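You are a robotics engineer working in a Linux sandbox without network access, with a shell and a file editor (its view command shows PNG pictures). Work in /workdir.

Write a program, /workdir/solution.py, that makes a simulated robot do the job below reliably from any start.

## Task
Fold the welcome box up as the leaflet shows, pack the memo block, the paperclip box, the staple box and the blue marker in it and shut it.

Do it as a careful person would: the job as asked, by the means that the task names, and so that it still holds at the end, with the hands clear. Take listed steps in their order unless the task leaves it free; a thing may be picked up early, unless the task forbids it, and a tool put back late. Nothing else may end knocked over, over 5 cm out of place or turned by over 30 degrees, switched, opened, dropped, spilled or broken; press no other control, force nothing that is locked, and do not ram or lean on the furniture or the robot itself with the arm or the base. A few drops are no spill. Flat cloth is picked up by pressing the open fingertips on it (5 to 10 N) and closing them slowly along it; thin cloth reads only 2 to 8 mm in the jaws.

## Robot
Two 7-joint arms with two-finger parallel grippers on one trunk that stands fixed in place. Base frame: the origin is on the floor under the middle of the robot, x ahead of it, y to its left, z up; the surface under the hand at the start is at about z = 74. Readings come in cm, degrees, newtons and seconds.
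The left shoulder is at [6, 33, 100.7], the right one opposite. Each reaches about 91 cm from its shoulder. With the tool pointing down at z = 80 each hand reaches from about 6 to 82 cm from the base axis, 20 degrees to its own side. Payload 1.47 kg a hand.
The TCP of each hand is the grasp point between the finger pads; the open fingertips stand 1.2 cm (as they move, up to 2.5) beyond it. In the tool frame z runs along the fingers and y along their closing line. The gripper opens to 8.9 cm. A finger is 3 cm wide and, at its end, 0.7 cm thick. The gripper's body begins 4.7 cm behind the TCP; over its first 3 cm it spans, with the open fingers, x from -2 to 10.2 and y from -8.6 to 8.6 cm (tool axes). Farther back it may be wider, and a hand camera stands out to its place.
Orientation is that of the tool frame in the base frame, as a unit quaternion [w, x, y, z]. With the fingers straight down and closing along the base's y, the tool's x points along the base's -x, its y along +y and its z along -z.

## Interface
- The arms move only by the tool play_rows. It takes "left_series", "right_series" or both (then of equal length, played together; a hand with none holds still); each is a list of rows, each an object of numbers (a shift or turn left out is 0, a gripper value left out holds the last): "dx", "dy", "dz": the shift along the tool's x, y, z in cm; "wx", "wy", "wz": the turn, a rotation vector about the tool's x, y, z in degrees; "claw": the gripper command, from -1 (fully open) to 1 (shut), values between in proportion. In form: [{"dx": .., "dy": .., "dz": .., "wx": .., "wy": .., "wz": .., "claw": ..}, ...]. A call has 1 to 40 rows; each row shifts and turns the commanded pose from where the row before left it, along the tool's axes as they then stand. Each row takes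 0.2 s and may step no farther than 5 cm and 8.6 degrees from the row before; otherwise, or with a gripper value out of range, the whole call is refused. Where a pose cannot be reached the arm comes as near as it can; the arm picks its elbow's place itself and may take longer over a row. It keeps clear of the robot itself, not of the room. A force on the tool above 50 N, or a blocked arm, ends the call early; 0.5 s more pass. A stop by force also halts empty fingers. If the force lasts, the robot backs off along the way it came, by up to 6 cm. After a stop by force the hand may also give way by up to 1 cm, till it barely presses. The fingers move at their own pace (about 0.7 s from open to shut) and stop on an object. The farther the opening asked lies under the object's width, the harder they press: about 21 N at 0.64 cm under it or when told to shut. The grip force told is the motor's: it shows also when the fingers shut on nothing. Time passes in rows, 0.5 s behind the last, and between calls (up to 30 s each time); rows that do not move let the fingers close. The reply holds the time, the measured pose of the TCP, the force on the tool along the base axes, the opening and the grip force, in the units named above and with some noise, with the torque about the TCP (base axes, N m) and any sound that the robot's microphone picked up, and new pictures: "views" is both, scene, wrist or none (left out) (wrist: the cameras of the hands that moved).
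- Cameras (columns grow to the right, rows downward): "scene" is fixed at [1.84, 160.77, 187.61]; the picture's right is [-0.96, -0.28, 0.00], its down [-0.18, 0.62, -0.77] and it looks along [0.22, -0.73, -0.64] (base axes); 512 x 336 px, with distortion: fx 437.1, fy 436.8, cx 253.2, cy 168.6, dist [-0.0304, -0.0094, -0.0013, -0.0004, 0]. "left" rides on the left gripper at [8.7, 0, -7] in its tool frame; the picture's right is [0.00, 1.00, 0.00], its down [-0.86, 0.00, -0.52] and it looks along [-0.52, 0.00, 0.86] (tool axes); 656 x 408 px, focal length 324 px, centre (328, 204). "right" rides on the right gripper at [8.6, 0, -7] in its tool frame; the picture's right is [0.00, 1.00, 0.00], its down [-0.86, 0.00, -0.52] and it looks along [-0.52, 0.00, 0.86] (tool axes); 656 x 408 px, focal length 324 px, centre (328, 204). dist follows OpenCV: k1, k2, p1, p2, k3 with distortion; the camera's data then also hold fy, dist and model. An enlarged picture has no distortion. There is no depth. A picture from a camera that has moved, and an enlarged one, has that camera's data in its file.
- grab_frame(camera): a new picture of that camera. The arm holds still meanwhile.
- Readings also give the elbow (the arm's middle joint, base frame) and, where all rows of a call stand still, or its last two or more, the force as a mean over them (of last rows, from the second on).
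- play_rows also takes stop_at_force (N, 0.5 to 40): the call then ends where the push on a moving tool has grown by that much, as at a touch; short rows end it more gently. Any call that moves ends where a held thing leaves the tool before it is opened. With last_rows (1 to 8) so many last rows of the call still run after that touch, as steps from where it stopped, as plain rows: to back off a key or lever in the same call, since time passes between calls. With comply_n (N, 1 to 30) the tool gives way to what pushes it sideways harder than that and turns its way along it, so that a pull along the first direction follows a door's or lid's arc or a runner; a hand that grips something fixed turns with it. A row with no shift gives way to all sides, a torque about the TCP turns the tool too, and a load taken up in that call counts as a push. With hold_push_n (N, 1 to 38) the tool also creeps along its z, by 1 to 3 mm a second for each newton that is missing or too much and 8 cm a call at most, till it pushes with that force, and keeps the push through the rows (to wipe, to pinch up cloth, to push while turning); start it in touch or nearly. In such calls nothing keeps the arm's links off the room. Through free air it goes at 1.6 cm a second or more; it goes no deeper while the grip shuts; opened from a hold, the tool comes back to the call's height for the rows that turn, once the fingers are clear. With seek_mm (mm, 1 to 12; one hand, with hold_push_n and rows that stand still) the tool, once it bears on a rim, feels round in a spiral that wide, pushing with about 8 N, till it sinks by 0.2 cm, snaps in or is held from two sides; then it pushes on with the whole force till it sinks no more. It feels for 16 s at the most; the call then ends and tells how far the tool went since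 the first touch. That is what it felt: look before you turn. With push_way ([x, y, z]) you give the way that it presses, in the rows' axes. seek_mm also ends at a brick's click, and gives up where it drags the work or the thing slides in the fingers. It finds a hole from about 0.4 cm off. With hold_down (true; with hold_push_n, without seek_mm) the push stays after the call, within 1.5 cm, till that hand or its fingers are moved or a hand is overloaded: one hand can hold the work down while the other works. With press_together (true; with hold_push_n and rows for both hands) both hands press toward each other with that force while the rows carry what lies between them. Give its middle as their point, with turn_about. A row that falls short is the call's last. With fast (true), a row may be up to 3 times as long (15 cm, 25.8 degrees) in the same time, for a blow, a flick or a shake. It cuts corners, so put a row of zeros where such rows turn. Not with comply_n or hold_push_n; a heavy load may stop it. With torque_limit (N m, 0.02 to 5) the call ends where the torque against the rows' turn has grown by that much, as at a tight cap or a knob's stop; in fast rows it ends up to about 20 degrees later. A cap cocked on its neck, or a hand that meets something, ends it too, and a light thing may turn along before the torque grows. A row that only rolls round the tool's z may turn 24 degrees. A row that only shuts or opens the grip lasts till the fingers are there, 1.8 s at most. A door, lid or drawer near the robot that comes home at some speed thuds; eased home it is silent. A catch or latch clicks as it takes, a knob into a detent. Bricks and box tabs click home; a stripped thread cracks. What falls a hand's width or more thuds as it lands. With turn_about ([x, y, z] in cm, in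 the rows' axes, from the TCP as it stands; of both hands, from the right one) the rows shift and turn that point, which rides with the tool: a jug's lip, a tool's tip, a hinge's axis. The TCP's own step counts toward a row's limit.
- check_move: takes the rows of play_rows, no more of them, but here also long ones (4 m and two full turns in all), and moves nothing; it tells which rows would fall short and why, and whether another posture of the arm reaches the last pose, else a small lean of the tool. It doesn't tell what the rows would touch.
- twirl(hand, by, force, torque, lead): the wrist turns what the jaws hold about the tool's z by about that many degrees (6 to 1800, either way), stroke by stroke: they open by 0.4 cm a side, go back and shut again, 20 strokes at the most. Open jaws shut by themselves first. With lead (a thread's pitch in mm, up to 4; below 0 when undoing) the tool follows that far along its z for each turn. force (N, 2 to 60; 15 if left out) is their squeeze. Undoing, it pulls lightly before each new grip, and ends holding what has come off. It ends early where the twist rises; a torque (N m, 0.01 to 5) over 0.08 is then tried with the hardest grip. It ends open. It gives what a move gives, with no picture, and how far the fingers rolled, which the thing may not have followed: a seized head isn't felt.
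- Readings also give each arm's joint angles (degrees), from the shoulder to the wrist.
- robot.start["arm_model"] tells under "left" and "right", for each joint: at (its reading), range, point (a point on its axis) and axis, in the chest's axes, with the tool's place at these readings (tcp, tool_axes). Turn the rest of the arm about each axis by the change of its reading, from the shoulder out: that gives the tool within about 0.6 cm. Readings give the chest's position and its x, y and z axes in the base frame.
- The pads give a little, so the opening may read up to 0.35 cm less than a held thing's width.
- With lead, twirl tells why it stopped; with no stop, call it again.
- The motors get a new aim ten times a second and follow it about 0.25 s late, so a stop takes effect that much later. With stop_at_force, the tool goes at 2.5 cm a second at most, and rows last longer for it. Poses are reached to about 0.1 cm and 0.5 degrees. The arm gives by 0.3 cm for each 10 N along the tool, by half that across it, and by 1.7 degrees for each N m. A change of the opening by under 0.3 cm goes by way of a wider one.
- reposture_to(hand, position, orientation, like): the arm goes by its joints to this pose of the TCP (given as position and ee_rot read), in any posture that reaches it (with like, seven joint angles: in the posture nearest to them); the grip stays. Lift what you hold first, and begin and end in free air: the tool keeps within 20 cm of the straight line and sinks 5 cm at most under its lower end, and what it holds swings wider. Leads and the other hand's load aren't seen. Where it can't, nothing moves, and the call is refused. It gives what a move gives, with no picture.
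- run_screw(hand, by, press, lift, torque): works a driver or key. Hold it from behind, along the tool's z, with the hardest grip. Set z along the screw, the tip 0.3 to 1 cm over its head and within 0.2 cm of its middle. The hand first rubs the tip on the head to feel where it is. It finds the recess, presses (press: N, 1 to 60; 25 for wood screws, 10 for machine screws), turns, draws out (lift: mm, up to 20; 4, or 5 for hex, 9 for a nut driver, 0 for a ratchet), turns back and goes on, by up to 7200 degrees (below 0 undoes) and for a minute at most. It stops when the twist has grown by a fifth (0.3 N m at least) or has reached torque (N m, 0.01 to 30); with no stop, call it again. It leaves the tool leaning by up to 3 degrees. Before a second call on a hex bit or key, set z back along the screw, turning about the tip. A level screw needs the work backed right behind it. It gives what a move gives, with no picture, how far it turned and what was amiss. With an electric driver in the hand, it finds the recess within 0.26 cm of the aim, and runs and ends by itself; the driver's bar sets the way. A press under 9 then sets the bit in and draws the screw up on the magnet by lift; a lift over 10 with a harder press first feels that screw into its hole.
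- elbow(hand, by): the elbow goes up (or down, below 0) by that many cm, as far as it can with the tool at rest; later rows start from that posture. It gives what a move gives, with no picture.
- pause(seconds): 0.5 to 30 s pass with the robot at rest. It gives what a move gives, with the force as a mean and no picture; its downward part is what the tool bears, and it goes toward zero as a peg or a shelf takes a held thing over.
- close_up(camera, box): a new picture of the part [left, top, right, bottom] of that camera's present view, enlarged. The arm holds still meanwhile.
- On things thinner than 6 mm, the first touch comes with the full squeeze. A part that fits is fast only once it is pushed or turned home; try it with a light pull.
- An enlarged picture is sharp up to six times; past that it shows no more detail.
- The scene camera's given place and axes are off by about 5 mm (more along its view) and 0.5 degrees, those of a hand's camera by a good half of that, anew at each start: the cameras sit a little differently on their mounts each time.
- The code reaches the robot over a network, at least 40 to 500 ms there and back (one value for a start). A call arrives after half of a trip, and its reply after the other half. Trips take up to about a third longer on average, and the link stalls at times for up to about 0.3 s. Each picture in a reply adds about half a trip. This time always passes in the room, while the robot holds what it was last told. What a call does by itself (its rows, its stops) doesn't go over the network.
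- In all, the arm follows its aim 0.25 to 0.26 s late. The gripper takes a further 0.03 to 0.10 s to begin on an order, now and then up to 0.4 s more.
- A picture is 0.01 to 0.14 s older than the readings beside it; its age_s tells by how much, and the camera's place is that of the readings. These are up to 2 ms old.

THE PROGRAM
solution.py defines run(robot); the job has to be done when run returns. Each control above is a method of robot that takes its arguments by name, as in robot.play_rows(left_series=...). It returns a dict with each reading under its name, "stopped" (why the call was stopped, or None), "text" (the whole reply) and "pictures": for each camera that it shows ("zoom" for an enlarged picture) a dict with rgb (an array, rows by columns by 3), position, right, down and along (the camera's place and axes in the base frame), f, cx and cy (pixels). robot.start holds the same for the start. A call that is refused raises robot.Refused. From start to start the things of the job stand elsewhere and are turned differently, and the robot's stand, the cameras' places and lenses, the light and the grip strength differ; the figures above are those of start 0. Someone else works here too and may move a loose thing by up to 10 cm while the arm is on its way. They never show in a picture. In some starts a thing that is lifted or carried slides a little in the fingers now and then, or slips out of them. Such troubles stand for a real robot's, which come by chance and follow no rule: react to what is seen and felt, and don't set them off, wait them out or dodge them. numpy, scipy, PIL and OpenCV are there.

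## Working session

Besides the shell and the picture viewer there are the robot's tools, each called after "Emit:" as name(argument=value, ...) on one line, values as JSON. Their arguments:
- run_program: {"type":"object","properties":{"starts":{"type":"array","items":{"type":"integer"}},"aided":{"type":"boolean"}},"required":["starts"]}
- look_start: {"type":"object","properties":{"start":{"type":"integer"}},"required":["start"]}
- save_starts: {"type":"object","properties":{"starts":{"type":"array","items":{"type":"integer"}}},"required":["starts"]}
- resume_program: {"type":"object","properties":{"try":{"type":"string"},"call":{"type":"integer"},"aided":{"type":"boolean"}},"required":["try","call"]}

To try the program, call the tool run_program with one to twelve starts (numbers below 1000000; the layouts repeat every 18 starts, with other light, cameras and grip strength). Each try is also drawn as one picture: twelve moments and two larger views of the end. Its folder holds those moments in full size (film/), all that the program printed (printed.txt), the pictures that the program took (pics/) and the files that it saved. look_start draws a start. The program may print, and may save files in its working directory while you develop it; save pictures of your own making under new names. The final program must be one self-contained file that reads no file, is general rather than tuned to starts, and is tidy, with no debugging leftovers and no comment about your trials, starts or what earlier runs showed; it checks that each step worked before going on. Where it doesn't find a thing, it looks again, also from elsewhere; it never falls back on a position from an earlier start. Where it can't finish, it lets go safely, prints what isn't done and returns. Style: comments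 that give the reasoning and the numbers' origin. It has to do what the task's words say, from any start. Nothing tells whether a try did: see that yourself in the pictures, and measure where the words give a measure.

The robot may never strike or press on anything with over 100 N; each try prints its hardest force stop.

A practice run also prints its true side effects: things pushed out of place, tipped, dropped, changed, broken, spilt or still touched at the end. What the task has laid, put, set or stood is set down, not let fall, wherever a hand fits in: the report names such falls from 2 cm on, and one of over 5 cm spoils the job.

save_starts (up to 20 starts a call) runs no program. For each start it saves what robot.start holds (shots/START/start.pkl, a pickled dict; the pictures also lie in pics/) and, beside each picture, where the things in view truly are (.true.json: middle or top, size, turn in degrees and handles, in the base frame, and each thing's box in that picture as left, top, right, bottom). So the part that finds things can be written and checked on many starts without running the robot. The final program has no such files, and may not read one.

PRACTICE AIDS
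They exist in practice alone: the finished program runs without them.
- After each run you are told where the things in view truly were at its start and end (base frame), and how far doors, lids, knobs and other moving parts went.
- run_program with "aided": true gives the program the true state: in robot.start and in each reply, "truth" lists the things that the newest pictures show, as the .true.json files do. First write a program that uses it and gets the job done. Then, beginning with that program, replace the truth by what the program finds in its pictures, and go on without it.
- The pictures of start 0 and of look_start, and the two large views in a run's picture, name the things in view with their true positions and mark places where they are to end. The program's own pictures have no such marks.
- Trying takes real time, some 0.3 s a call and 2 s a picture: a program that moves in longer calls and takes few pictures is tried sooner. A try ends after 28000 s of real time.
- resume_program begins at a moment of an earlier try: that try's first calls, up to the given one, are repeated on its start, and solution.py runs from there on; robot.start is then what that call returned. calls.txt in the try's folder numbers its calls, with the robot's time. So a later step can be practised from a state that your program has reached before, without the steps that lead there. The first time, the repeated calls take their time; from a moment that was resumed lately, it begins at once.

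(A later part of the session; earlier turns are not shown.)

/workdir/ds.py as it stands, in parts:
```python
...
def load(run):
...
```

```bash
cd /workdir && sed -n 252,276p src/job.py; cat src/dev.py; cat t5.py; cat dry.py; cat rv.py; ls; ls runs 2>/dev/null | tail -30
```

```text
                self.press(arm, -36 * UP, 12)
                self.shift(arm, 2.5 * UP)
        require("click" in self.heard, "the tabs haven't clicked home")

    # ------------------------------------------------------------ back wall, wings and flap

    def flap_pose(self, wall, lid, flap, opening=0.0):
        """The fingers across the flap from its free edge, with their tips 1.8 cm from its crease."""
        F, t = self.box.posed({"back wall": wall, "lid": lid, "flap": flap}).frame("flap")
        R = F @ np.c_[(1, 0, 0), (0, 0, 1), (0, -1, 0)]
        return pose_for(t + F @ vec(0, LID_END + 1.8, CARD / 2), R, CARD)[:2] + (opening,)

    def take_flap(self):
        """The right hand tips the box by its front wall, which lifts the flap off the table for the left hand to take."""
        def grasp():
            return pose_for(box.at(0, -8.8, 0.7), self.tool(180), 1)[:2] + (4,)

        def tipped(pose):
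            edge, tilt = box.at(0, -HALF_V - CARD / 2), rot(box.axes[:, 0], 12)
            return edge + tilt @ (pose[0] - edge), tilt @ pose[1], pose[2]

        def at_flap():
            # The back wall and the lid each sag by 2 degrees. The hand comes 18 degrees steeper, to clear the table.
            return tipped(self.flap_pose(wall - 2, -2, 18, 6.0))
        box, arm, holder, wall = self.box, self.left, self.right, self.box.angle["back wall"]


# ---- dev only
import pickle,time,traceback
TN={'left side':'near side','right side':'far side','lid flap':'flap','left lid wing':'near wing','right lid wing':'far wing','left front ear':'near front ear','left back ear':'near back ear','right front ear':'far front ear','right back ear':'far back ear'}
_out=open('out.txt','w')
def P(*a): print(*a,file=_out,flush=True)
np.set_printoptions(suppress=True,precision=2,linewidth=200)
class Spy:
    def __init__(s,robot):
        s._r=robot; s.start=robot.start; s.Refused=robot.Refused; s.log=[]; s.n=0; s.tag=''; s.truth={}; s.seen={}; s.snaps={}; s.faults=[]
        if 'arm_model' not in s.start: s.start=dict(pickle.load(open('/workdir/shots/0/start.pkl','rb')),**s.start)
    def __getattr__(s,name):
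        f=getattr(s._r,name)
        def g(**kw):
            if s.faults and name not in('grab_frame','check_move'):
                st=[f'{x.name}:{x.line}' for x in traceback.extract_stack()]
                for F in list(s.faults):
                    if any(x.startswith(F[0]+':') and F[1] in x for x in st):
                        F[2]-=1
                        if F[2]==0:
                            s.faults.remove(F); P('INJECT',s.n,F[0],F[1],F[3:] and F[3].__name__)
                            if len(F)<4: raise Failed('injected')
                            kw=F[3](s.job,kw) or kw
            s.n+=1
            try: r=f(**kw)
            except s.Refused as e:
                P('   refused',s.n,name,str(e)[:150]); s.log.append(dict(n=s.n,name=name,tag=s.tag,kw=kw,r={'text':str(e)})); raise
            if r.get('pictures'):
                for t in r.get('truth') or []:
                    n=t['name'].replace('welcome box ',''); n=TN.get(n,n); s.truth[n]=t; s.seen[n]=s.n
            s.log.append(dict(n=s.n,name=name,tag=s.tag,kw=kw,r=r))
            if r.get('stopped') and 'stop_at_force' not in kw and 'held thing' not in r['stopped']: P('   !',s.n,r['stopped'][:150])
            if name=='check_move':
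                if 'fall short' in r['text']: P('   check',s.n,r['text'][:170])
            else:
                for w in ("heard","short by"):
                    if w in r['text']: P('   *',s.n,r['text'][max(0,r['text'].index(w)-40*(w!='heard')):][:120].replace('\n',' '))
            return r
        return g
    def save(s): pickle.dump(s.log,open('log.pkl','wb')); pickle.dump(s.snaps,open('snaps.pkl','wb'))
SH=lambda n:n.split()[0][0]+'wing' if 'wing' in n else ''.join(w[0] for w in n.split()).upper() if ' ' in n else n
import sys as _sys
def caller():
    f=_sys._getframe(2); o=[]
    while f and f.f_code.co_name!='attempt':
        if f.f_code.co_name not in('see','adopt'): o.append(f.f_code.co_name)
        f=f.f_back
    return '<'.join(o[:3])
_fit=fit
def fit(views,box,loose=()):
    global SUP
    r=_fit(views,box,loose); SUP=[support([v],box) for v in views]; return r
class DevJob(Job):
    def adopt(s,views,box):
        r=s.robot; r.snaps['fit',r.n]=(box.posed(),list(s.loose),len(views)); ok=super().adopt(views,box); T=r.truth; m=f"{r.n} {caller()} "+'/'.join(f'{a}:{b:.2f}' for a,b in SUP)
        if 'welcome box' in T:
            t=T['welcome box']; tb=Box((*t['centre'][:2],74),t['yaw']); m+=f" err{tb.local(box.centre)[:2]} {box.yaw-t['yaw']:.1f}"+(f" TILT{t['tilt']}" if t['tilt'] else '')
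            for n in PANELS:
                if n in T and 'now' in T[n] and r.seen[n]>r.n-12 and (n in s.loose or abs(box.angle[n]-T[n]['now'])>(1.5 if n in('lid','back wall') else 6)): m+=f" {SH(n)}={box.angle[n]:.0f}({T[n]['now']:.0f})"
        else: m+=f" {box.centre[:2]} {box.yaw:.1f}"+''.join(f" {SH(n)}={box.angle[n]:.0f}" for n in s.loose)
        P(m+('' if ok else ' REJECTED')); return ok
    def best_place(s,*a):
        b=super().best_place(*a)
        if b is not s.box: P('  place',s.box.local(b.centre)[:2],round(b.yaw-s.box.yaw),'home',s.home.local(b.centre)[:2],round(b.yaw-s.home.yaw))
        return b
    def in_place(s,it):
        ok=super().in_place(it); t=s.robot.truth.get(it.name)
        P('  ',s.robot.n,it.name,np.array(it.dbg),s.box.local(it.centre)[:2],round(wrap(2*(it.yaw-s.box.yaw))/2),ok,*(['err',(it.centre-vec(*t['centre']))[:2],'z',t['centre'][2]] if t else [])); return ok
    def let_go(s,t):
        P('TROUBLE',s.robot.n,_sys.exc_info()[1],'|',[f.name for f in traceback.extract_tb(_sys.exc_info()[2])][1:]); super().let_go(t)
    def snap(s,i):
        s.robot.snaps[s.robot.n]=dict(step=i,box=vars(s.box.posed()),home=s.home and vars(s.home),held=s.held and (s.held[0].name,s.held[1]),locked=s.locked,mounts=[a.mount.copy() for a in s.arms],opening=[a.opening for a in s.arms])
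def run(robot):
    robot=Spy(robot); job=DevJob(robot); plan=job.plan(); robot.job=job; first=0; t0=time.time()
    if RESUME:
        S=pickle.load(open(f'/workdir/runs/{RESUME[0]}/snaps.pkl','rb'))[RESUME[1]]; first=RESUME[2] if RESUME[2:] else S['step']; mk=lambda d:Box(d['centre'],d['yaw'],d['angle'])
        job.box=mk(S['box']); job.home=mk(S['home']); job.locked=S['locked']; job.held=S['held'] and (getattr(job,S['held'][0]),S['held'][1]); robot.n=RESUME[1]
        for a,m,o in zip(job.arms,S['mounts'],S['opening']): a.mount[:]=m; a.opening=o
    try:
        if RESUME: HOOK(job)
        for i,(title,*step) in list(enumerate(plan))[first:LAST]:
            job.snap(i); P(f'== {robot.n} {title} [{time.time()-t0:.0f}s]')
            if not job.attempt(*step): print('Not done:',title); P('GAVE UP'); break
            if i==0: HOOK(job); P('  mounts',*[a.mount for a in job.arms],job.box.centre,round(job.box.yaw,1))
        else: print('done'); P('DONE',robot.n,round(time.time()-t0))
    except Exception: P(traceback.format_exc()); print('EXC')
    finally:
        for k,v in robot.snaps.items():
            if isinstance(k,tuple): robot.snaps[k]=(vars(v[0]),*v[1:])
        robot.save()
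RESUME=None; LAST=99
def HOOK(job): pass

LAY=[(38,30),(46,18),(40,21),(40,9),(46,22),(43,22),(45.5,6),(49,7),(38,21.5),(39,11),(41,16),(41,20),(49,20),(41,-.6),(45.5,22),(57,22),(51,28),(48,29)]
YAW=[23,3,-7,13,10,-8,15,17,-20,12,-6,-17,-8,12,-11,1,1,-7]
def layout(job): return int(np.argmin(np.linalg.norm(np.array(LAY)-job.home.centre[:2],axis=1)+abs(np.array(YAW)-job.home.yaw)/2))
def drop(job,kw):
    r=kw['right_series']; r[len(r)//3]['claw']=-1
def misplace(job,kw): kw['right_series'][0]['dx']+=1.8
def moved(job,kw): job.box.centre=job.box.centre+vec(-3,5,0); job.box.yaw+=8
def short(job,kw):
    for k in kw:
        if 'series' in k: kw[k]=[{}]
def weak(job,kw):
    for r in kw['left_series']:
        if 'claw' in r: r['claw']=min(r['claw'],claw_for(2.1))
def weakblind(job,kw):
    weak(job,kw); ck=job.check
    def once(arm,name,e,l): job.check=ck; ck(arm,name,e,0); job.box.angle[name]=96; job.locked[name]=96
    job.check=once; pl=job.push_lid
    def pl2(st): job.locked.pop('near wing',0); job.locked.pop('far wing',0); pl(st)
    job.push_lid=pl2
FT=dict(D0=['swing_up','p + ahead',1],D0f=['swing_up','p + ahead',3],D=['fold_side','pose(150',1],E=['fold_side','rest(14)',2],F=['fold_ear','0.15 - tight',2],F2=['fold_ear','0.15 - tight',3],
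 G0=['raise_front','rest(5)',1],G1=['roll_front','(105, 120',1],G2=['latch_front','jaws(3.1, 1.2)',1],G3=['latch_front','vec(u, 0, z)',1],
 I0=['take_flap','at_flap(), step=2',1],I1=['raise_back','self.leave(holder)',1],I2=['raise_back','push=-8',3],B=['fold_wing','backed(squeeze(50), 5)',2],J=['fold_flap','rest(8)',1],
 W=['fold_wing','np.linspace(50, 163',2,weak],A=['fold_wing','np.linspace(50, 163',2,weakblind],T0=['tuck','right, off,',1],T1=['tuck','lid_pose(7.9)',1],
 K=['pack','raised(place, 2.5)',2,misplace],K4=['pack','raised(place, 2.5)',4,misplace],L=['pack','self.swing',2,drop],L4=['pack','self.swing',4,drop],M=['pack','self.swing',3,moved],M0=['fold_ear','self.go(',1,moved])
def inject(table):
    def H(job):
        job.robot.faults=[list(FT[k]) for k in table.get(layout(job),'').split()]; P('layout',layout(job),table.get(layout(job)))
    return H
import pickle,sys,numpy as np
exec(open('core.py').read())
np.set_printoptions(suppress=True,precision=1,linewidth=200)
M=pickle.load(open('/workdir/shots/0/start.pkl','rb'))
NM='foot2 foot1 sh sh/up up f0 f1 f2 wrist W h15 h-5 h+5 cam'.split()
for run in sys.argv[1:]:
  log=pickle.load(open(f'runs/{run}/log.pkl','rb')); st=dict(M)
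  for e in log:
    r=e['r']; st.update({k:v for k,v in r.items() if k.startswith(('left_','right_'))})
    if e['name']!='check_move': continue
    A={n:Arm(n,st) for n in('left','right')}; n='left' if 'left_series' in e['kw'] else 'right'; a=A[n]; o=A['left' if n=='right' else 'right']
    still=o.linkage.skeleton(np.array([o.joints]))[0]; q=np.array([a.joints]); p,R=a.p,a.R; out=[]
    for w in e['kw'][n+'_series']:
        p1=p+R@vec(w['dx'],w['dy'],w['dz']); R1=turned(R,vec(w['wx'],w['wy'],w['wz']))
        for pp,RR,_ in Hands.steps((p,R,0),[(p1,R1,0)],4,8): q,_=a.linkage.follow(q,pp,RR[None],3)
        p,R=p1,R1; s=a.linkage.skeleton(q)[0]; d=np.linalg.norm(s[:,None]-still,axis=2); d[9:,9:]=99; i,j=np.unravel_index(d.argmin(),d.shape)
        own=np.linalg.norm(s[8:,None]-s[:5],axis=2); k,l=np.unravel_index(own.argmin(),own.shape)
        out.append((round(d.min(),1),NM[i],NM[j],round(own.min(),1),NM[8+k],NM[l]))
    bad='fall short' in r['text']
    if bad or min(x[0] for x in out)<16 or min(x[3] for x in out)<16: print(run[-7:],e['n'],n,'BAD '+r['text'][29:90] if bad else 'ok',min(out)[:3],min(out,key=lambda x:x[3])[3:],np.array(o.joints))
import sys,re,numpy as np,cv2
from fake import *
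import items as IT
from multiprocessing import Pool
G={}; exec(open('core.py').read(),G)
Box,Job,Hands,Failed,vec=[G[k] for k in('Box','Job','Hands','Failed','vec')]
G['require']=lambda c,m: None
def one(i):
    r=Fake(i%18); T=IT.truth(i%18); b=T['welcome box']; msgs=[]
    rng=np.random.default_rng(i); jit=(i>=18)*rng.uniform(-1,1,3)*[3,4,5]
    def find(it,view,near,reach):
        if reach==10: return False
        if it.centre is None: t=T[it.name]; it.centre=vec(*t['centre'][:2],74); it.yaw=t['yaw']+90
        return True
    G['Item'].find=find; G['refine']=lambda *a:0; G['support']=lambda *a:(100,1); G['search']=lambda *a:0
    class J(Job):
        def look(s,arm): return None
        def adopt(s,views,box):
            if s.home is None: s.box.centre=vec(b['centre'][0]+jit[0],b['centre'][1]+jit[1],74); s.box.yaw=b['yaw']+jit[2]
            s.box.angle.update(s.locked); return True
        def best_place(s,*a):
            p=super().best_place(*a)
            if p is not s.box: r.stat.setdefault(r.phase,{}).setdefault('pl',(0,[]))[1].append(np.r_[s.box.local(p.centre)[:2],p.yaw-s.box.yaw].round().astype(int).tolist())
            return p
        def pack(s,it):
            super().pack(it); it.centre=s.box.at(*it.spot[:2]); it.yaw=s.box.yaw+it.spot[2]
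        def fold_side(s,arm,name): r.phase=name; super().fold_side(arm,name)
        def let_go(s,t): msgs.append((r.phase,str(t))); super().let_go(t)
    j=J(r); L,R,box=j.left,j.right,j.box; home=Box((b['centre'][0]+jit[0],b['centre'][1]+jit[1],74),b['yaw']+jit[2])
    G['print']=lambda *a:0
    lf=[t for k,t in T.items() if 'leaflet' in k]
    if lf: lf=lf[0]; LF=Box((*lf['centre'][:2],74),lf['yaw']+90); LF.centre=LF.centre+vec(*jit[:2],0)
    else: LF=Box(home.at(15.5+9.65+1.5,8),home.yaw)
    def watch(n,q):
        p,Rm,P_,A=ARM[n].fk(q); u,v,z=LF.local(np.vstack([G['hull']((p,Rm,r.w[n])),P_[4]])).T
        return dict(q4=(q[3],n[0]),leaf=(np.max([(-9.65+.73*z-u)*.81,abs(v)-21,z-26.5],0).min(),n[0]))
    r.watch=watch
    def ph(n): r.phase=n
    if TR:
        orig=r.reply
        def rep(*a,**k):
            o=orig(*a,**k)
            if r.phase in TR: print(r.n,sys._getframe(1).f_code.co_name[:6],[f.f_code.co_name for f in (sys._getframe(2),sys._getframe(3),sys._getframe(4))],*[f"{n[0]} {home.local(o[n+'_position']).round()} {r.q[n].round()}" for n in ARM])
            return o
        r.reply=rep
    err=''
    for title,*step in j.plan():
        ph(title.replace('fold the ','').replace('raise the back wall','raise back').replace('pack the ',''))
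        if not j.attempt(*step): err='FAILED '+title; break
    o=[]
    TH=lambda p:dict(big=float(os.environ.get('BIG',12)) if p!='raise back' else 10.4,small=5,own=12.5,lim=-1,q4=35,err=-.3,sw=-60,leaf=2,ease=0)
    for p,d in r.stat.items():
        bad=[f"{k}={v[0]:.1f}{'/'.join(map(str,v[1:-1]))}@{v[-1]+1}" for k,v in d.items() if k!='pl' and v[0]<TH(p)[k]]
        if bad or V and 'pl' in d: o.append(f"{p}: {' '.join(bad)}"+(f" {d['pl'][1]}" if 'pl' in d else ''))
    return f"{i} {home.centre[:2].round()} {home.yaw:.0f} t={r.t:.0f} {err} | "+' | '.join(o)+''.join('\n      '+' '.join(map(str,m))[:170].replace('np.float64','') for m in msgs[-3:])
import os; TR=os.environ.get('TR'); V='-v' in sys.argv
if __name__=='__main__':
    L=[k for a in sys.argv[1:] if a!='-v' for k in (range(*map(int,a.split(':'))) if ':' in a else [int(a)])]
    with Pool(2) as p:
        for o in p.imap(one,L): print(o,flush=True)
# replay of fits from a dev run
from t6 import *
M=pickle.load(open('/workdir/shots/0/start.pkl','rb'))
class Run:
    def __init__(s,d):
        s.d=d; s.log=pickle.load(open(d+'/log.pkl','rb')); s.snaps=pickle.load(open(d+'/snaps.pkl','rb')); s.TT=truths(s.log); s.off=s.log[0]['n']
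        s.mounts=dict(zip(('left','right'),s.snaps[max(k for k in s.snaps if not isinstance(k,tuple))]['mounts']))
        s.out=open(d+'/out.txt').read().split('\n')
    def view(s,n):
        st=dict(M)
        for e in s.log[:n-s.off+1]: st.update({k:v for k,v in e['r'].items() if k.startswith(('left_','right_'))})
        A={a:Arm(a,st) for a in('left','right')}; c=e['kw']['camera']; o=A['left' if c=='right' else 'right']
        v=View(e['r']['pictures'][c],s.mounts[c])
        for b in A[c].fingers()+o.fingers()+o.limbs(): v.hide(b)
        return v
    def case(s,n):
        b,loose,k=s.snaps['fit',n]; ns=[e['n'] for e in s.log[:n-s.off+1] if e['name']=='grab_frame'][-k:]
        return [s.view(i) for i in ns],Box(b['centre'],b['yaw'],b['angle']),loose
    def calls(s,pat): return [int(l.split()[0]) for l in s.out if re.match(r'\d+ '+pat,l)]
    def later(s,n,name):
        return next((T[name]['now'] for T in s.TT[n-s.off:] if name in T and T[name]['n']>=n),np.nan)
def runs(*a): return sorted(sum((glob.glob(f'runs/{x}*') for x in a),[]))
an1.py
an2.py
core.py
dry.py
ds
ds.py
fake.py
g.sh
items.py
kin.py
lay.py
lg.py
lib0.py
mk.sh
o.sh
old
pics
plan.py
runs
rv.py
sh2.py
shots
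show.py
solution.py
src
start0
t1.py
t2.py
t3.py
t4.py
t5.py
t6.py
t7.py
t8.py
t9.py
v
vt.py
vt1.py
vt2.py
vt3.py
vt4.py
052_start16
052_start17
052_start3
052_start7
052_start8
052_start9
053_start15
053_start8
054_start18
054_start21
054_start24
054_start25
054_start27
054_start28
054_start29
054_start31
054_start34
054_start35
055_start19
055_start20
055_start22
055_start23
055_start26
055_start30
055_start32
055_start33
055_start39
055_start42
055_start52
055_start7
```

```bash
cd /workdir && sed -n 244,254p src/job.py; cut -c1-230 runs/055_start26/out.txt | head -90; python3 t5.py 055_start26 055_start20 | cut -c1-250 | head -40
```

```text
        self.move(arm, *[jaws(width) for width in (2.6, 2.2, 1.8, 1.4, 1.0) for _ in range(3)])
        self.pinch(arm, "inner wall")
        rim = vec(*arm.pos[:2], TABLE + RIM)
        self.grip(arm, 2.5)
        self.move(arm, pose_for(rim + UP, R, 2.5), *[pose_for(rim + UP, R, 0)] * 3)
        for u in (0, -5.3, 5.3):
            if self.heard.count("click") < 2:
                self.move(arm, *[pose_for(rim + self.box.axes @ vec(u, 0, z), R, 0) for z in (1, 0.4)])
                self.press(arm, -36 * UP, 12)
                self.shift(arm, 2.5 * UP)
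        require("click" in self.heard, "the tabs haven't clicked home")
== 0 find the blank [0s]
6 survey<calibrate 566:0.89/828:0.93 err[-0.1   0.19] 0.4
layout 8 
  mounts [ 0.02  0.05  0.28 -0.24  0.21 -0.42] [ 0.28  0.08 -0.05  0.19 -0.    0.08] [38.25 21.39 74.  ] -19.6
== 30 fold the side walls [68s]
36 go<hop<steady 698:0.94/306:0.95/681:0.94 err[-0.01 -0.03] 0.4
   check 44 right hand would fall short: row 3 (row 3: the arm would meet the other arm; short by 0.8 cm and 8.0 degrees; another posture of the arm reaches the last pose)
TROUBLE 44 the right arm can't reach its work | ['fold_sides', 'fold_side', 'go', 'travel']
52 survey 635:0.92/755:0.96 err[-0.01  0.06] 0.4
60 go<hop<steady 753:0.96/644:0.92/286:0.97 err[-0.    0.03] 0.4
70 go<fold_side<fold_sides 581:0.90/171:0.99 err[-0.1   0.11] 0.2
TROUBLE 75 the fingers missed the far side's edge | ['fold_sides', 'fold_side', 'swing_up', 'require']
87 survey 671:0.91/754:0.95 err[ 0.07 -0.03] -0.1 FFE=0(0)
95 go<hop<steady 753:0.96/721:0.91/306:0.98 err[ 0.07 -0.06] -0.1 FS=1(1) FFE=-1(0) FBE=-0(0)
105 go<fold_side<fold_sides 624:0.88/175:0.95 err[-0.03  0.06] -0.2 FS=-1(1) FFE=-2(0) FBE=0(0)
118 check<fold_side<fold_sides 295:0.33 err[ 0.49 -0.25] 2.4 FS=110(160) FFE=-25(-78) FBE=-23(-78) REJECTED
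TROUBLE 118 the box isn't where it was | ['fold_sides', 'fold_side', 'check', 'see', 'require']
130 survey 847:0.92/835:0.95 err[0.04 0.02] -0.1 FFE=-48(-44) FBE=-48(-44)
  place [1.5 4. ] 10 home [-0.83  0.91] 15
138 go<hop<bring 816:0.94/314:0.94/740:0.96 err[0.02 0.02] -0.1 FS=96(96) FFE=-45(-44) FBE=-45(-44)
148 hop<steady<fold_sides 328:0.93/693:0.95 err[-0.04 -0.05] 0.4 FS=91(90) FFE=-43(-44) FBE=-45(-44)
   check 156 right hand would fall short: row 3 (row 3: the arm would meet the other arm; short by 0.5 cm and 6.0 degrees; another posture of the arm reaches the last pose)
TROUBLE 156 the right arm can't reach its work | ['fold_sides', 'fold_side', 'go', 'travel']
165 survey 810:0.92/839:0.93 err[0.05 0.02] 0.3 FS=97(90) FFE=-51(-44) FBE=-50(-44)
  place [0. 4.] 5 home [-1.98  4.84] 21
173 go<hop<bring 818:0.94/377:0.95/769:0.95 err[0.06 0.05] 0.3 FS=90(90) FFE=-45(-44) FBE=-45(-44)
183 hop<steady<fold_sides 325:0.92/767:0.94 err[ 0.02 -0.05] 0.5 FS=91(90) FFE=-46(-44) FBE=-43(-44)
   check 191 right hand would fall short: row 3 (row 3: the arm would meet the other arm; short by 0.8 cm and 8.0 degrees; another posture of the arm reaches the last pose)
TROUBLE 191 the right arm can't reach its work | ['fold_sides', 'fold_side', 'go', 'travel']
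199 survey 817:0.93/842:0.94 err[-0.01  0.05] 0.5 FS=94(90) FFE=-49(-44) FBE=-48(-44)
  place [4.5 4. ] -20 home [ 0.4  10.31] 1
207 go<hop<bring 817:0.95/373:0.97/765:0.95 err[0.02 0.01] 0.6 FS=90(90) FFE=-45(-44) FBE=-44(-44)
218 hop<steady<fold_sides 323:0.94/769:0.95 err[-0.04 -0.  ] 0.2 FS=91(90) FFE=-47(-44) FBE=-43(-44)
   check 226 right hand would fall short: row 3 (row 3: the arm would meet the other arm; short by 0.8 cm and 8.0 degrees; another posture of the arm reaches the last pose)
TROUBLE 226 the right arm can't reach its work | ['fold_sides', 'fold_side', 'go', 'travel']
GAVE UP
start26 44 right BAD row 3 (row 3: the arm would meet the other arm; short by 0.8  (np.float64(11.7), 'W', 'sh') (np.float64(40.3), 'wrist', 'up') [-12.   11.8   9.6 142.6  39.   43.9  35.7]
start26 156 right BAD row 3 (row 3: the arm would meet the other arm; short by 0.5  (np.float64(15.2), 'W', 'sh') (np.float64(40.3), 'wrist', 'up') [-12.2   6.1   7.6 150.8  49.8  38.7  38. ]
start26 191 right BAD row 3 (row 3: the arm would meet the other arm; short by 0.8  (np.float64(13.6), 'W', 'sh') (np.float64(40.3), 'wrist', 'up') [-17.    5.2   4.5 151.9  49.3  39.8  35.7]
start26 226 right BAD row 3 (row 3: the arm would meet the other arm; short by 0.8  (np.float64(13.1), 'W', 'sh') (np.float64(39.2), 'wrist', 'up') [-29.6  18.6  13.7 132.3  27.1  49.5  35.3]
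```

```bash
cd /workdir && cat fake.py lg.py sh2.py t7.py g.sh; df -h /workdir | tail -1
```

```text
# offline kinematic stand-in for the robot
from kin import *
import collections,copy
BIG={'base','upper','elbow','fore','wrist'}
class Refused(Exception): pass
class Fake:
    Refused=Refused
    def __init__(s,i):
        s.start=pickle.load(open(f'/workdir/shots/{i}/start.pkl','rb'))
        s.q={n:np.array(s.start[n+'_joint angles']) for n in ARM}; s.cmd={n:ARM[n].fk(s.q[n])[:2] for n in ARM}; s.w={n:8.9 for n in ARM}
        s.phase='start'; s.stat=collections.OrderedDict(); s.t=0; s.n=0; s.watch=None
        s.start.update(s.reply())
    def reply(s,text='',push=None):
        r=dict(text=text+' click',stopped=None,t=s.t); s.n+=1
        for n,k in ARM.items():
            p,R,P,A=k.fk(s.q[n]); x,y,z,w=Ro.from_matrix(R).as_quat()
            r.update({n+'_position':p,n+'_ee_rot':[w,x,y,z],n+'_force':np.array([0,0,3.]) if push==n else np.zeros(3),n+'_ft_torque':np.zeros(3),n+'_width':max(s.w[n],.3),n+'_joint angles':s.q[n].round(1).tolist(),n+'_elbow':P[3]})
        return r
    def judge(s,n,q,err):
        o='left' if n=='right' else 'right'; a=skel(ARM[n],q); g=gaps(a,skel(ARM[o],s.q[o]))
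        big=min(x for x in g if x[1] in BIG or x[2] in BIG); small=min(x for x in g if not(x[1] in BIG or x[2] in BIG))
        own=gaps({k:a[k] for k in('wrist','hand','cam','grip')},{k:a[k] for k in('base','upper')})[0]
        fu=gaps({'fore':(a['fore'][1]*.5+a['fore'][0]*.5,a['fore'][1])},{k:a[k] for k in('base','upper')})[0]
        lim=np.minimum(q-ARM[n].lim[:,0],ARM[n].lim[:,1]-q)
        return dict(big=big,small=small,own=min(own,fu),lim=(lim.min(),n[0],int(lim.argmin())+1),err=(-err,n[0]),sw=(-abs(ARM[n].swivel(q)),n[0]))
    def note(s,n,q,err):
        d=s.stat.setdefault(s.phase,{})
        J=s.judge(n,q,err)
        if s.watch: J.update(s.watch(n,q))
        for k,v in J.items():
            if k not in d or v[0]<d[k][0]: d[k]=(*v,s.n)
    def follow(s,n,rows,each):
        k=ARM[n]; q=s.q[n]; p,R=s.cmd[n]
        for w in rows:
            d=np.array([w.get(a,0) for a in('dx','dy','dz')]); v=np.radians([w.get(a,0) for a in('wx','wy','wz')]); N=int(max(np.linalg.norm(d)/4.1,np.linalg.norm(v)/.15))+1
            for i in range(1,N+1):
                if np.linalg.norm(d)+np.linalg.norm(v)<1e-6: continue
                q,err=k.ik(q,p+R@d*i/N,R@Ro.from_rotvec(v*i/N).as_matrix()); each(q,err)
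            p=p+R@d; R=R@Ro.from_rotvec(v).as_matrix()
        return q,(p,R)
    def play_rows(s,**kw):
        for n in ARM:
            rows=kw.get(n+'_series')
            if not rows: continue
            s.q[n],_=s.follow(n,rows,lambda q,e:s.note(n,q,e)); s.cmd[n]=ARM[n].fk(s.q[n])[:2]
            for w in rows:
                if 'claw' in w: s.w[n]=(1-w['claw'])/2*8.9
            s.t+=.2*len(rows)+.8
            return s.reply(push=n if 'hold_push_n' in kw else None)
    def check_move(s,**kw):
        n=[n for n in ARM if n+'_series' in kw][0]; bad=[]
        def each(q,e):
            J=s.judge(n,q,e)
            if e>.5 or J['big'][0]<10.5 or J['own'][0]<11 or J['small'][0]<4: bad.append(f"{q.round()} {e:.1f} {J['big']} {J['own']}")
        s.follow(n,kw[n+'_series'],each)
        return dict(text='would fall short '+bad[0] if bad else 'ok',stopped=None)
    def reposture_to(s,hand,position,orientation,like):
        k=ARM[hand]; w,x,y,z=orientation; R=Ro.from_quat([x,y,z,w]).as_matrix(); like=np.array(like); q=np.clip(like,*k.lim.T)
        for _ in range(6):
            q,err=k.ik(q,position,R,it=30); J=k.jac(q)[2]; N=np.linalg.svd(J)[2][-1]; q=np.clip(q+N*(N@(like-q))*.7,*k.lim.T)
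        q,err=k.ik(q,position,R,it=30)
        if err>.3: raise Refused('reposture')
        q0=s.q[hand]; ph=s.phase
        for f in np.linspace(0,1,8)[1:]: s.note(hand,q0+(q-q0)*f,0)
        s.t+=1+abs(q-q0).max()/100; s.q[hand]=q; s.cmd[hand]=k.fk(q)[:2]
        return s.reply()
    def pause(s,seconds): s.t+=seconds; return s.reply()
    def grab_frame(s,camera): return s.reply()
    def elbow(s,hand,by): return s.reply()
import sys,glob,pickle,numpy as np
r,_,st=sys.argv[1].partition('s')
run=sorted(glob.glob(f'/workdir/runs/{int(r):03d}_start{st or "*"}'))[0]
log=pickle.load(open(run+'/log.pkl','rb'))
for a in sys.argv[2:]:
  lo,_,hi=a.rstrip('t').partition('-')
  for n in range(int(lo),int(hi or lo)+1):
    e=log[n-1]; r=e['r']
    kw={k:(v if 'series' not in k else len(v)) for k,v in e['kw'].items() if k not in('position','orientation','like','push_way')}
    print(e['n'],e['name'],kw,r.get('t'),'|',(r.get('stopped') or '')[:90])
    if e['name'] not in('check_move','grab_frame'):
      for s in('left','right'):
        if s+'_series' in kw or kw.get('hand')==s or a.endswith('t'): print('   ',s[0],r[s+'_position'],r[s+'_force'],r[s+'_ft_torque'],r[s+'_width'],*([r[s+'_joint angles']] if a.endswith('t') else []))
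import sys,glob,cv2,numpy as np,re,pickle
# sh2.py cols run:pic ...   (run may be 40s6); pic = log number, fN film, -k
cols=int(sys.argv[1]); I=[]
for a in sys.argv[2:]:
    r,p=a.split(':'); r,_,st=r.partition('s')
    run=sorted(glob.glob(f'/workdir/runs/{int(r):03d}_start{st or "*"}'))[0]; log=None
    for q in p.split(','):
        if q[0]=='f': ims=[(f.split('/')[-1][:-4],cv2.imread(f)) for f in glob.glob(f'{run}/film/{int(q[1:]):02d}_*.png')]
        else:
            log=log or pickle.load(open(run+'/log.pkl','rb'))
            e=[e for e in log if e['r'].get('pictures')][int(q)] if q[0]=='-' else log[int(q)-1]
            ims=[(f"{e['n']}{k}",np.ascontiguousarray(v['rgb'][...,::-1])) for k,v in e['r']['pictures'].items()]
        for n,im in ims:
            im=cv2.resize(im,(656,408)); im=(255*(im/255.)**0.7).astype('u1')
            cv2.putText(im,r+':'+n,(5,20),0,0.7,(0,0,255),2); I.append(im)
while len(I)%cols: I.append(I[0]*0)
g=np.vstack([np.hstack(I[i:i+cols]) for i in range(0,len(I),cols)])
if g.shape[1]>1400: g=cv2.resize(g,None,fx=1400/g.shape[1],fy=1400/g.shape[1],interpolation=cv2.INTER_AREA)
cv2.imwrite('/workdir/v/a.png',g)
from t6 import *
for d in sorted(sum((glob.glob(f'runs/{a}*') for a in sys.argv[2:]),[])):
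    log=pickle.load(open(d+'/log.pkl','rb')); TT=truths(log); o=[]
    for nm in sys.argv[1].split(','):
        last=None; s=nm+':'
        for T in TT:
            if nm in T and 'now' in T[nm] and (last is None or abs(T[nm]['now']-last)>1.4): last=T[nm]['now']; s+=f" {last:.0f}@{T[nm]['n']}"
        o.append(s)
    print(d[5:],' | '.join(o))
# g.sh RUNGLOB : troubles only
for d in runs/$1*; do echo "== $d"; grep -E 'TROUBLE|REJECTED|GAVE|DONE|   check|short|   !|refused|INJECT|Error' $d/out.txt | sed -E 's/ +/ /g' | sed -E "s/'//g; s/, require\]/]/" | cut -c1-${2:-190} | head -${3:-14}; done
/dev/vda        252G  7.3G   74G   9% /
```

```bash
cd /workdir && python3 lg.py 55s26 70-76 105-118t | cut -c1-200; python3 sh2.py 2 55s26:105,118
```

```text
70 grab_frame {'camera': 'left'} None | 
71 play_rows {'left_series': 2} 107.0 | 
    l [55.46, 19.49, 76.69] [-0.4, 0.7, 0.7] [-0.01, 0.04, -0.01] 5.97
72 play_rows {'left_series': 5, 'hold_push_n': 4.0} 108.6 | 
    l [55.49, 19.45, 76.1] [-1.6, 0.7, 4.8] [0.01, 0.02, 0.04] 6.0
73 play_rows {'left_series': 5, 'hold_push_n': 4.0} 110.2 | 
    l [55.49, 19.45, 76.1] [-1.3, 0.9, 4.1] [0.02, 0.0, 0.02] 6.0
74 play_rows {'left_series': 7, 'hold_push_n': 9.0} 112.2 | 
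    l [54.31, 20.04, 76.27] [6.2, -0.4, -0.2] [-0.01, -0.15, -0.23] 5.97
75 play_rows {'left_series': 19, 'hold_push_n': 9.0} 116.6 | 
    l [52.79, 20.49, 76.25] [6.3, -1.2, -0.5] [0.0, -0.13, 0.21] 5.97
76 play_rows {'left_series': 2} 118.7 | 
    l [52.84, 20.55, 76.3] [0.0, -0.1, 0.7] [-0.01, 0.0, 0.01] 7.97
105 grab_frame {'camera': 'left'} None | 
106 play_rows {'left_series': 2} 168.4 | 
    l [53.34, 20.17, 76.65] [-0.3, -0.3, 0.8] [0.01, 0.01, 0.01] 5.98 [11.3, 23.0, 3.8, 123.7, -2.9, 33.6, -171.8]
    r [33.65, 15.59, 76.32] [-4.5, 0.3, 36.7] [-0.09, 0.34, -0.03] 7.35 [32.7, 32.9, 32.8, 129.4, 39.9, -11.2, 118.9]
107 play_rows {'left_series': 5, 'hold_push_n': 4.0} 170.0 | 
    l [53.37, 20.15, 76.1] [-2.9, 1.6, 5.2] [0.0, 0.06, 0.0] 6.0 [11.3, 23.7, 3.9, 123.7, -3.0, 32.7, -171.7]
    r [33.65, 15.59, 76.32] [-4.6, 0.1, 35.7] [-0.1, 0.35, -0.04] 7.35 [32.7, 32.9, 32.8, 129.4, 39.9, -11.3, 118.9]
108 play_rows {'left_series': 5, 'hold_push_n': 4.0} 171.6 | 
    l [53.38, 20.16, 76.11] [-0.7, 1.0, 3.3] [-0.04, 0.02, 0.0] 5.99 [11.2, 23.7, 3.9, 123.7, -3.0, 32.8, -171.8]
    r [33.65, 15.59, 76.32] [-4.3, 1.2, 34.7] [-0.15, 0.35, -0.08] 7.35 [32.7, 32.9, 32.8, 129.4, 39.9, -11.3, 118.9]
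109 play_rows {'left_series': 7, 'hold_push_n': 9.0} 173.6 | 
    l [52.61, 20.39, 76.31] [9.0, -1.4, -0.3] [-0.04, -0.14, -0.3] 5.93 [10.8, 21.9, 4.3, 126.5, -3.2, 30.8, -172.6]
    r [33.65, 15.6, 76.31] [-3.7, 1.1, 34.9] [-0.15, 0.34, -0.02] 7.35 [32.7, 32.9, 32.8, 129.4, 39.8, -11.2, 118.8]
110 play_rows {'left_series': 19, 'hold_push_n': 9.0} 178.0 | 
    l [52.21, 20.28, 76.17] [9.3, -2.0, -1.2] [-0.06, -0.13, -0.13] 5.93 [1.6, 21.9, 13.3, 127.9, -10.1, 29.5, -171.1]
    r [33.63, 15.64, 76.29] [-5.3, 0.3, 35.3] [-0.14, 0.29, 0.08] 7.35 [32.8, 32.9, 32.7, 129.4, 39.8, -11.3, 118.7]
111 play_rows {'left_series': 14, 'hold_push_n': 9.0} 181.4 | 
    l [51.45, 20.51, 78.2] [7.9, -1.1, 0.6] [-0.03, -0.04, 0.14] 5.93 [1.8, 28.2, 14.6, 110.7, -7.5, 58.5, -173.3]
    r [33.67, 15.66, 76.27] [-4.9, 1.5, 33.6] [-0.13, 0.22, 0.02] 7.35 [32.9, 33.0, 32.6, 129.3, 39.8, -11.4, 118.7]
112 play_rows {'left_series': 15} 185.0 | 
    l [44.5, 22.21, 78.93] [4.2, -1.5, 8.4] [-0.04, 0.06, 0.14] 6.04 [-1.9, 6.7, 17.1, 143.3, -3.4, 30.4, -176.2]
    r [33.71, 15.67, 76.22] [-2.8, 0.7, 35.7] [-0.13, 0.19, -0.05] 7.41 [33.1, 33.2, 32.5, 129.2, 39.9, -11.7, 118.8]
113 play_rows {'left_series': 1} 185.8 | 
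    l [44.3, 22.24, 78.68] [7.0, -2.6, 11.5] [-0.02, 0.06, 0.13] 6.14 [-1.9, 6.6, 17.1, 144.1, -3.7, 29.4, -175.9]
    r [33.91, 15.68, 76.12] [0.0, 2.4, 32.9] [-0.16, 0.01, 0.0] 7.41 [33.2, 33.5, 32.3, 129.1, 39.8, -12.2, 118.6]
114 play_rows {'left_series': 1} 186.6 | 
    l [44.16, 22.29, 78.49] [6.0, -2.4, 14.2] [-0.04, 0.1, 0.13] 6.16 [-1.9, 6.7, 17.1, 144.3, -3.7, 29.1, -175.9]
    r [34.33, 15.67, 75.81] [5.6, 5.7, 31.2] [-0.24, -0.17, 0.04] 7.49 [33.2, 34.3, 32.1, 128.7, 39.5, -13.1, 118.3]
115 pause {'seconds': 14} 201.2 | 
    l [43.59, 22.45, 77.73] [2.2, -1.5, 2.5] [-0.07, -0.02, 0.07] 5.96 [-1.8, 7.5, 16.9, 145.0, -4.2, 28.5, -175.7]
    r [33.89, 15.61, 74.35] [1.0, 6.1, 24.9] [-0.58, -0.53, 0.02] 7.49 [34.7, 36.4, 31.3, 128.2, 39.7, -14.6, 117.9]
116 play_rows {'left_series': 7} 202.2 | stopped in row 3 (left hand): the held thing left the tool; the commanded pose is now the 
    l [44.3, 22.26, 78.71] [0.1, 0.2, 0.2] [0.02, -0.04, 0.02] 5.96 [-1.9, 6.7, 17.1, 143.7, -3.9, 30.1, -175.7]
    r [33.89, 15.61, 74.35] [0.7, 6.2, 23.1] [-0.62, -0.56, 0.04] 7.49 [34.8, 36.4, 31.2, 128.2, 39.7, -14.5, 117.9]
117 play_rows {'left_series': 4} 204.4 | 
    l [49.38, 20.89, 87.14] [0.1, -0.5, 0.0] [0.0, 0.02, 0.0] 5.96 [-24.8, 5.1, 40.8, 129.1, -4.5, 47.3, -175.3]
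    r [33.89, 15.6, 74.35] [1.5, 5.5, 24.1] [-0.6, -0.6, -0.01] 7.49 [34.8, 36.4, 31.2, 128.2, 39.7, -14.6, 117.9]
118 grab_frame {'camera': 'left'} None | 
```

View /workdir/v/a.png

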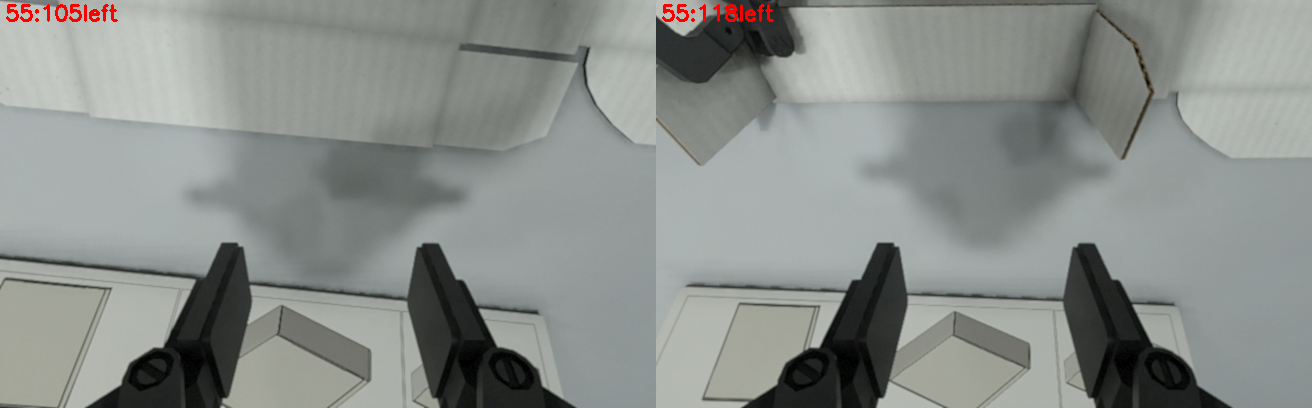

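```bash
cd /workdir && cat > t10.py <<'E'
import pickle,glob,sys,numpy as np
np.set_printoptions(suppress=True,precision=1,linewidth=220)
for d in sorted(sum((glob.glob(f'runs/{a}*') for a in sys.argv[1:]),[])):
    log=pickle.load(open(d+'/log.pkl','rb')); o=[]
    for i,e in enumerate(log):
        if e['name']=='pause' and e['kw']['seconds']==14:
            w='left' if 'left_series' in log[i-1]['kw'] else 'right'; h='right' if w=='left' else 'left'
            j=max(k for k in range(i) if log[k]['kw'].get('hold_down')); a,b=log[j]['r'],e['r']
            o.append(f"{h[0]} w{a[h+'_width']:.2f}>{b[h+'_width']:.2f} d{np.array(b[h+'_position'])-a[h+'_position']} T{np.array(b[h+'_ft_torque'])} q6={a[h+'_joint angles'][5]:.0f} F{np.array(b[w+'_force']).round()}")
    print(d[5:],' | '.join(o))
E
python3 t10.py 054 055; grep -n "arm.side, -6" src/job_old*.py
```

```text
054_start18 l w6.81>6.93 d[ 0.1  0.  -0. ] T[0.1 0.1 0.3] q6=33 F[-6. -3.  5.] | r w6.82>6.82 d[-0.1  0.  -0. ] T[-0.5  0.6  0.1] q6=30 F[6. 2. 7.]
054_start21 l w6.80>6.85 d[ 0.2  0.  -0. ] T[0.1 0.1 0.4] q6=22 F[-3. -0.  5.] | r w6.76>6.82 d[-0.  0. -0.] T[-0.3  0.7  0.2] q6=26 F[7. 1. 6.]
054_start24 l w6.83>6.84 d[ 0.2  0.  -0. ] T[0.1 0.  0.3] q6=20 F[-6. -1.  6.] | r w6.86>6.86 d[-0.1  0.  -0. ] T[-0.3  0.5  0.1] q6=31 F[6. 3. 6.]
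054_start25 l w6.79>6.84 d[ 0.1 -0.  -0. ] T[0.1 0.1 0.3] q6=20 F[-9. -2.  6.] | r w6.78>6.84 d[-0.1  0.  -0. ] T[-0.3  0.7  0.1] q6=34 F[8. 2. 8.]
054_start27 l w6.99>7.00 d[ 0.2 -0.  -0. ] T[ 0.1 -0.1  0.4] q6=24 F[-7. -2.  7.] | r w6.99>6.99 d[-0.1  0.  -0. ] T[-0.3  0.6  0.1] q6=22 F[8. 2. 6.]
054_start28 l w6.83>6.92 d[ 0.2  0.  -0. ] T[0.1 0.  0.3] q6=36 F[-7. -1.  7.] | r w6.84>6.87 d[-0.  0. -0.] T[-0.1  0.5  0.1] q6=-4 F[ 7. -2.  6.]
054_start29 l w6.92>6.95 d[ 0.1 -0.  -0. ] T[ 0.1 -0.1  0.4] q6=43 F[-8.  1.  6.] | r w7.05>7.05 d[-0.1  0.1 -0. ] T[-0.   0.3  0.2] q6=-1 F[ 6. -2.  6.]
054_start31 l w7.22>7.17 d[ 0.1  0.  -0. ] T[ 0.2 -0.2  0.3] q6=16 F[-8. -2.  7.] | r w7.13>7.21 d[-0. -0. -0.] T[-0.3  0.7  0.2] q6=32 F[7. 5. 7.]
054_start34 l w6.95>6.95 d[ 0.1  0.  -0. ] T[0.1 0.  0.5] q6=46 F[-9. -3.  6.] | r w7.04>7.06 d[-0.1  0.   0. ] T[-0.2  0.5  0.1] q6=24 F[10.  2.  6.]
054_start35 l w7.03>7.03 d[ 0.1  0.  -0. ] T[0.1 0.  0.5] q6=48 F[-7. -1.  7.] | r w7.04>7.04 d[-0.   0.1 -0. ] T[-0.1  0.4  0.1] q6=17 F[ 7. -1.  6.]
055_start19 l w7.00>7.00 d[ 0.2 -0.  -0. ] T[ 0.1 -0.1  0.3] q6=35 F[-8. -1.  8.] | r w7.03>7.07 d[-0.1  0.  -0. ] T[-0.2  0.5  0.2] q6=18 F[8. 0. 6.]
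055_start20 
055_start22 l w6.92>6.94 d[ 0.1  0.  -0. ] T[0.1 0.  0.3] q6=34 F[-8. -3.  7.]
055_start23 l w6.96>7.00 d[0.1 0.  0. ] T[ 0.1 -0.1  0.4] q6=42 F[-8. -1.  8.] | r w7.15>7.15 d[-0.   0.1  0. ] T[-0.1  0.4  0.2] q6=2 F[ 8. -1.  5.]
055_start26 r w7.35>7.49 d[ 0.2  0.  -2. ] T[-0.6 -0.5  0. ] q6=-11 F[ 2. -2.  2.]
055_start30 l w6.85>6.90 d[ 0.1 -0.  -0.1] T[0.1 0.  0.3] q6=42 F[-8. -0.  7.] | r w6.86>6.86 d[-0.   0.1 -0. ] T[-0.1  0.5  0.1] q6=11 F[ 5. -1.  6.]
055_start32 l w6.93>6.92 d[0.1 0.  0. ] T[0.1 0.  0.5] q6=44 F[-10.  -0.   8.] | r w7.03>7.04 d[-0.1  0.  -0. ] T[-0.   0.4  0.1] q6=12 F[ 8. -2.  6.]
055_start33 l w6.84>6.93 d[ 0.1  0.  -0.1] T[0.1 0.1 0.3] q6=42 F[-8. -1.  6.] | r w6.84>6.88 d[-0.1  0.1 -0. ] T[-0.2  0.6  0.1] q6=30 F[3. 1. 8.]
055_start39 l w6.87>6.92 d[ 0.2  0.  -0. ] T[ 0.1 -0.1  0.3] q6=23 F[-7. -3.  6.] | r w6.86>6.95 d[-0.1  0.  -0. ] T[-0.4  0.7  0.1] q6=26 F[6. 2. 6.]
055_start42 l w6.91>6.95 d[ 0.1 -0.   0. ] T[ 0.2 -0.1  0.3] q6=20 F[-6. -0.  8.] | r w6.79>6.85 d[-0.1  0.  -0. ] T[-0.3  0.7  0.2] q6=32 F[7. 3. 8.]
055_start52 l w6.80>6.85 d[ 0.1  0.  -0. ] T[0.1 0.1 0.4] q6=46 F[-8. -0.  7.] | r w6.79>6.82 d[-0.1  0.1 -0. ] T[-0.2  0.5  0.1] q6=18 F[8. 1. 6.]
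055_start7 l w6.78>6.83 d[ 0.1  0.  -0. ] T[0.1 0.2 0.3] q6=20 F[-8. -3.  6.] | r w6.75>6.80 d[-0.1  0.1 -0. ] T[-0.4  0.7  0.2] q6=35 F[7. 4. 6.]
src/job_old4.py:95:            self.steady(self.other(arm), (-arm.side, -6 * arm.side, 30), paths, 36, (-5 * arm.side, 0, 0))
```

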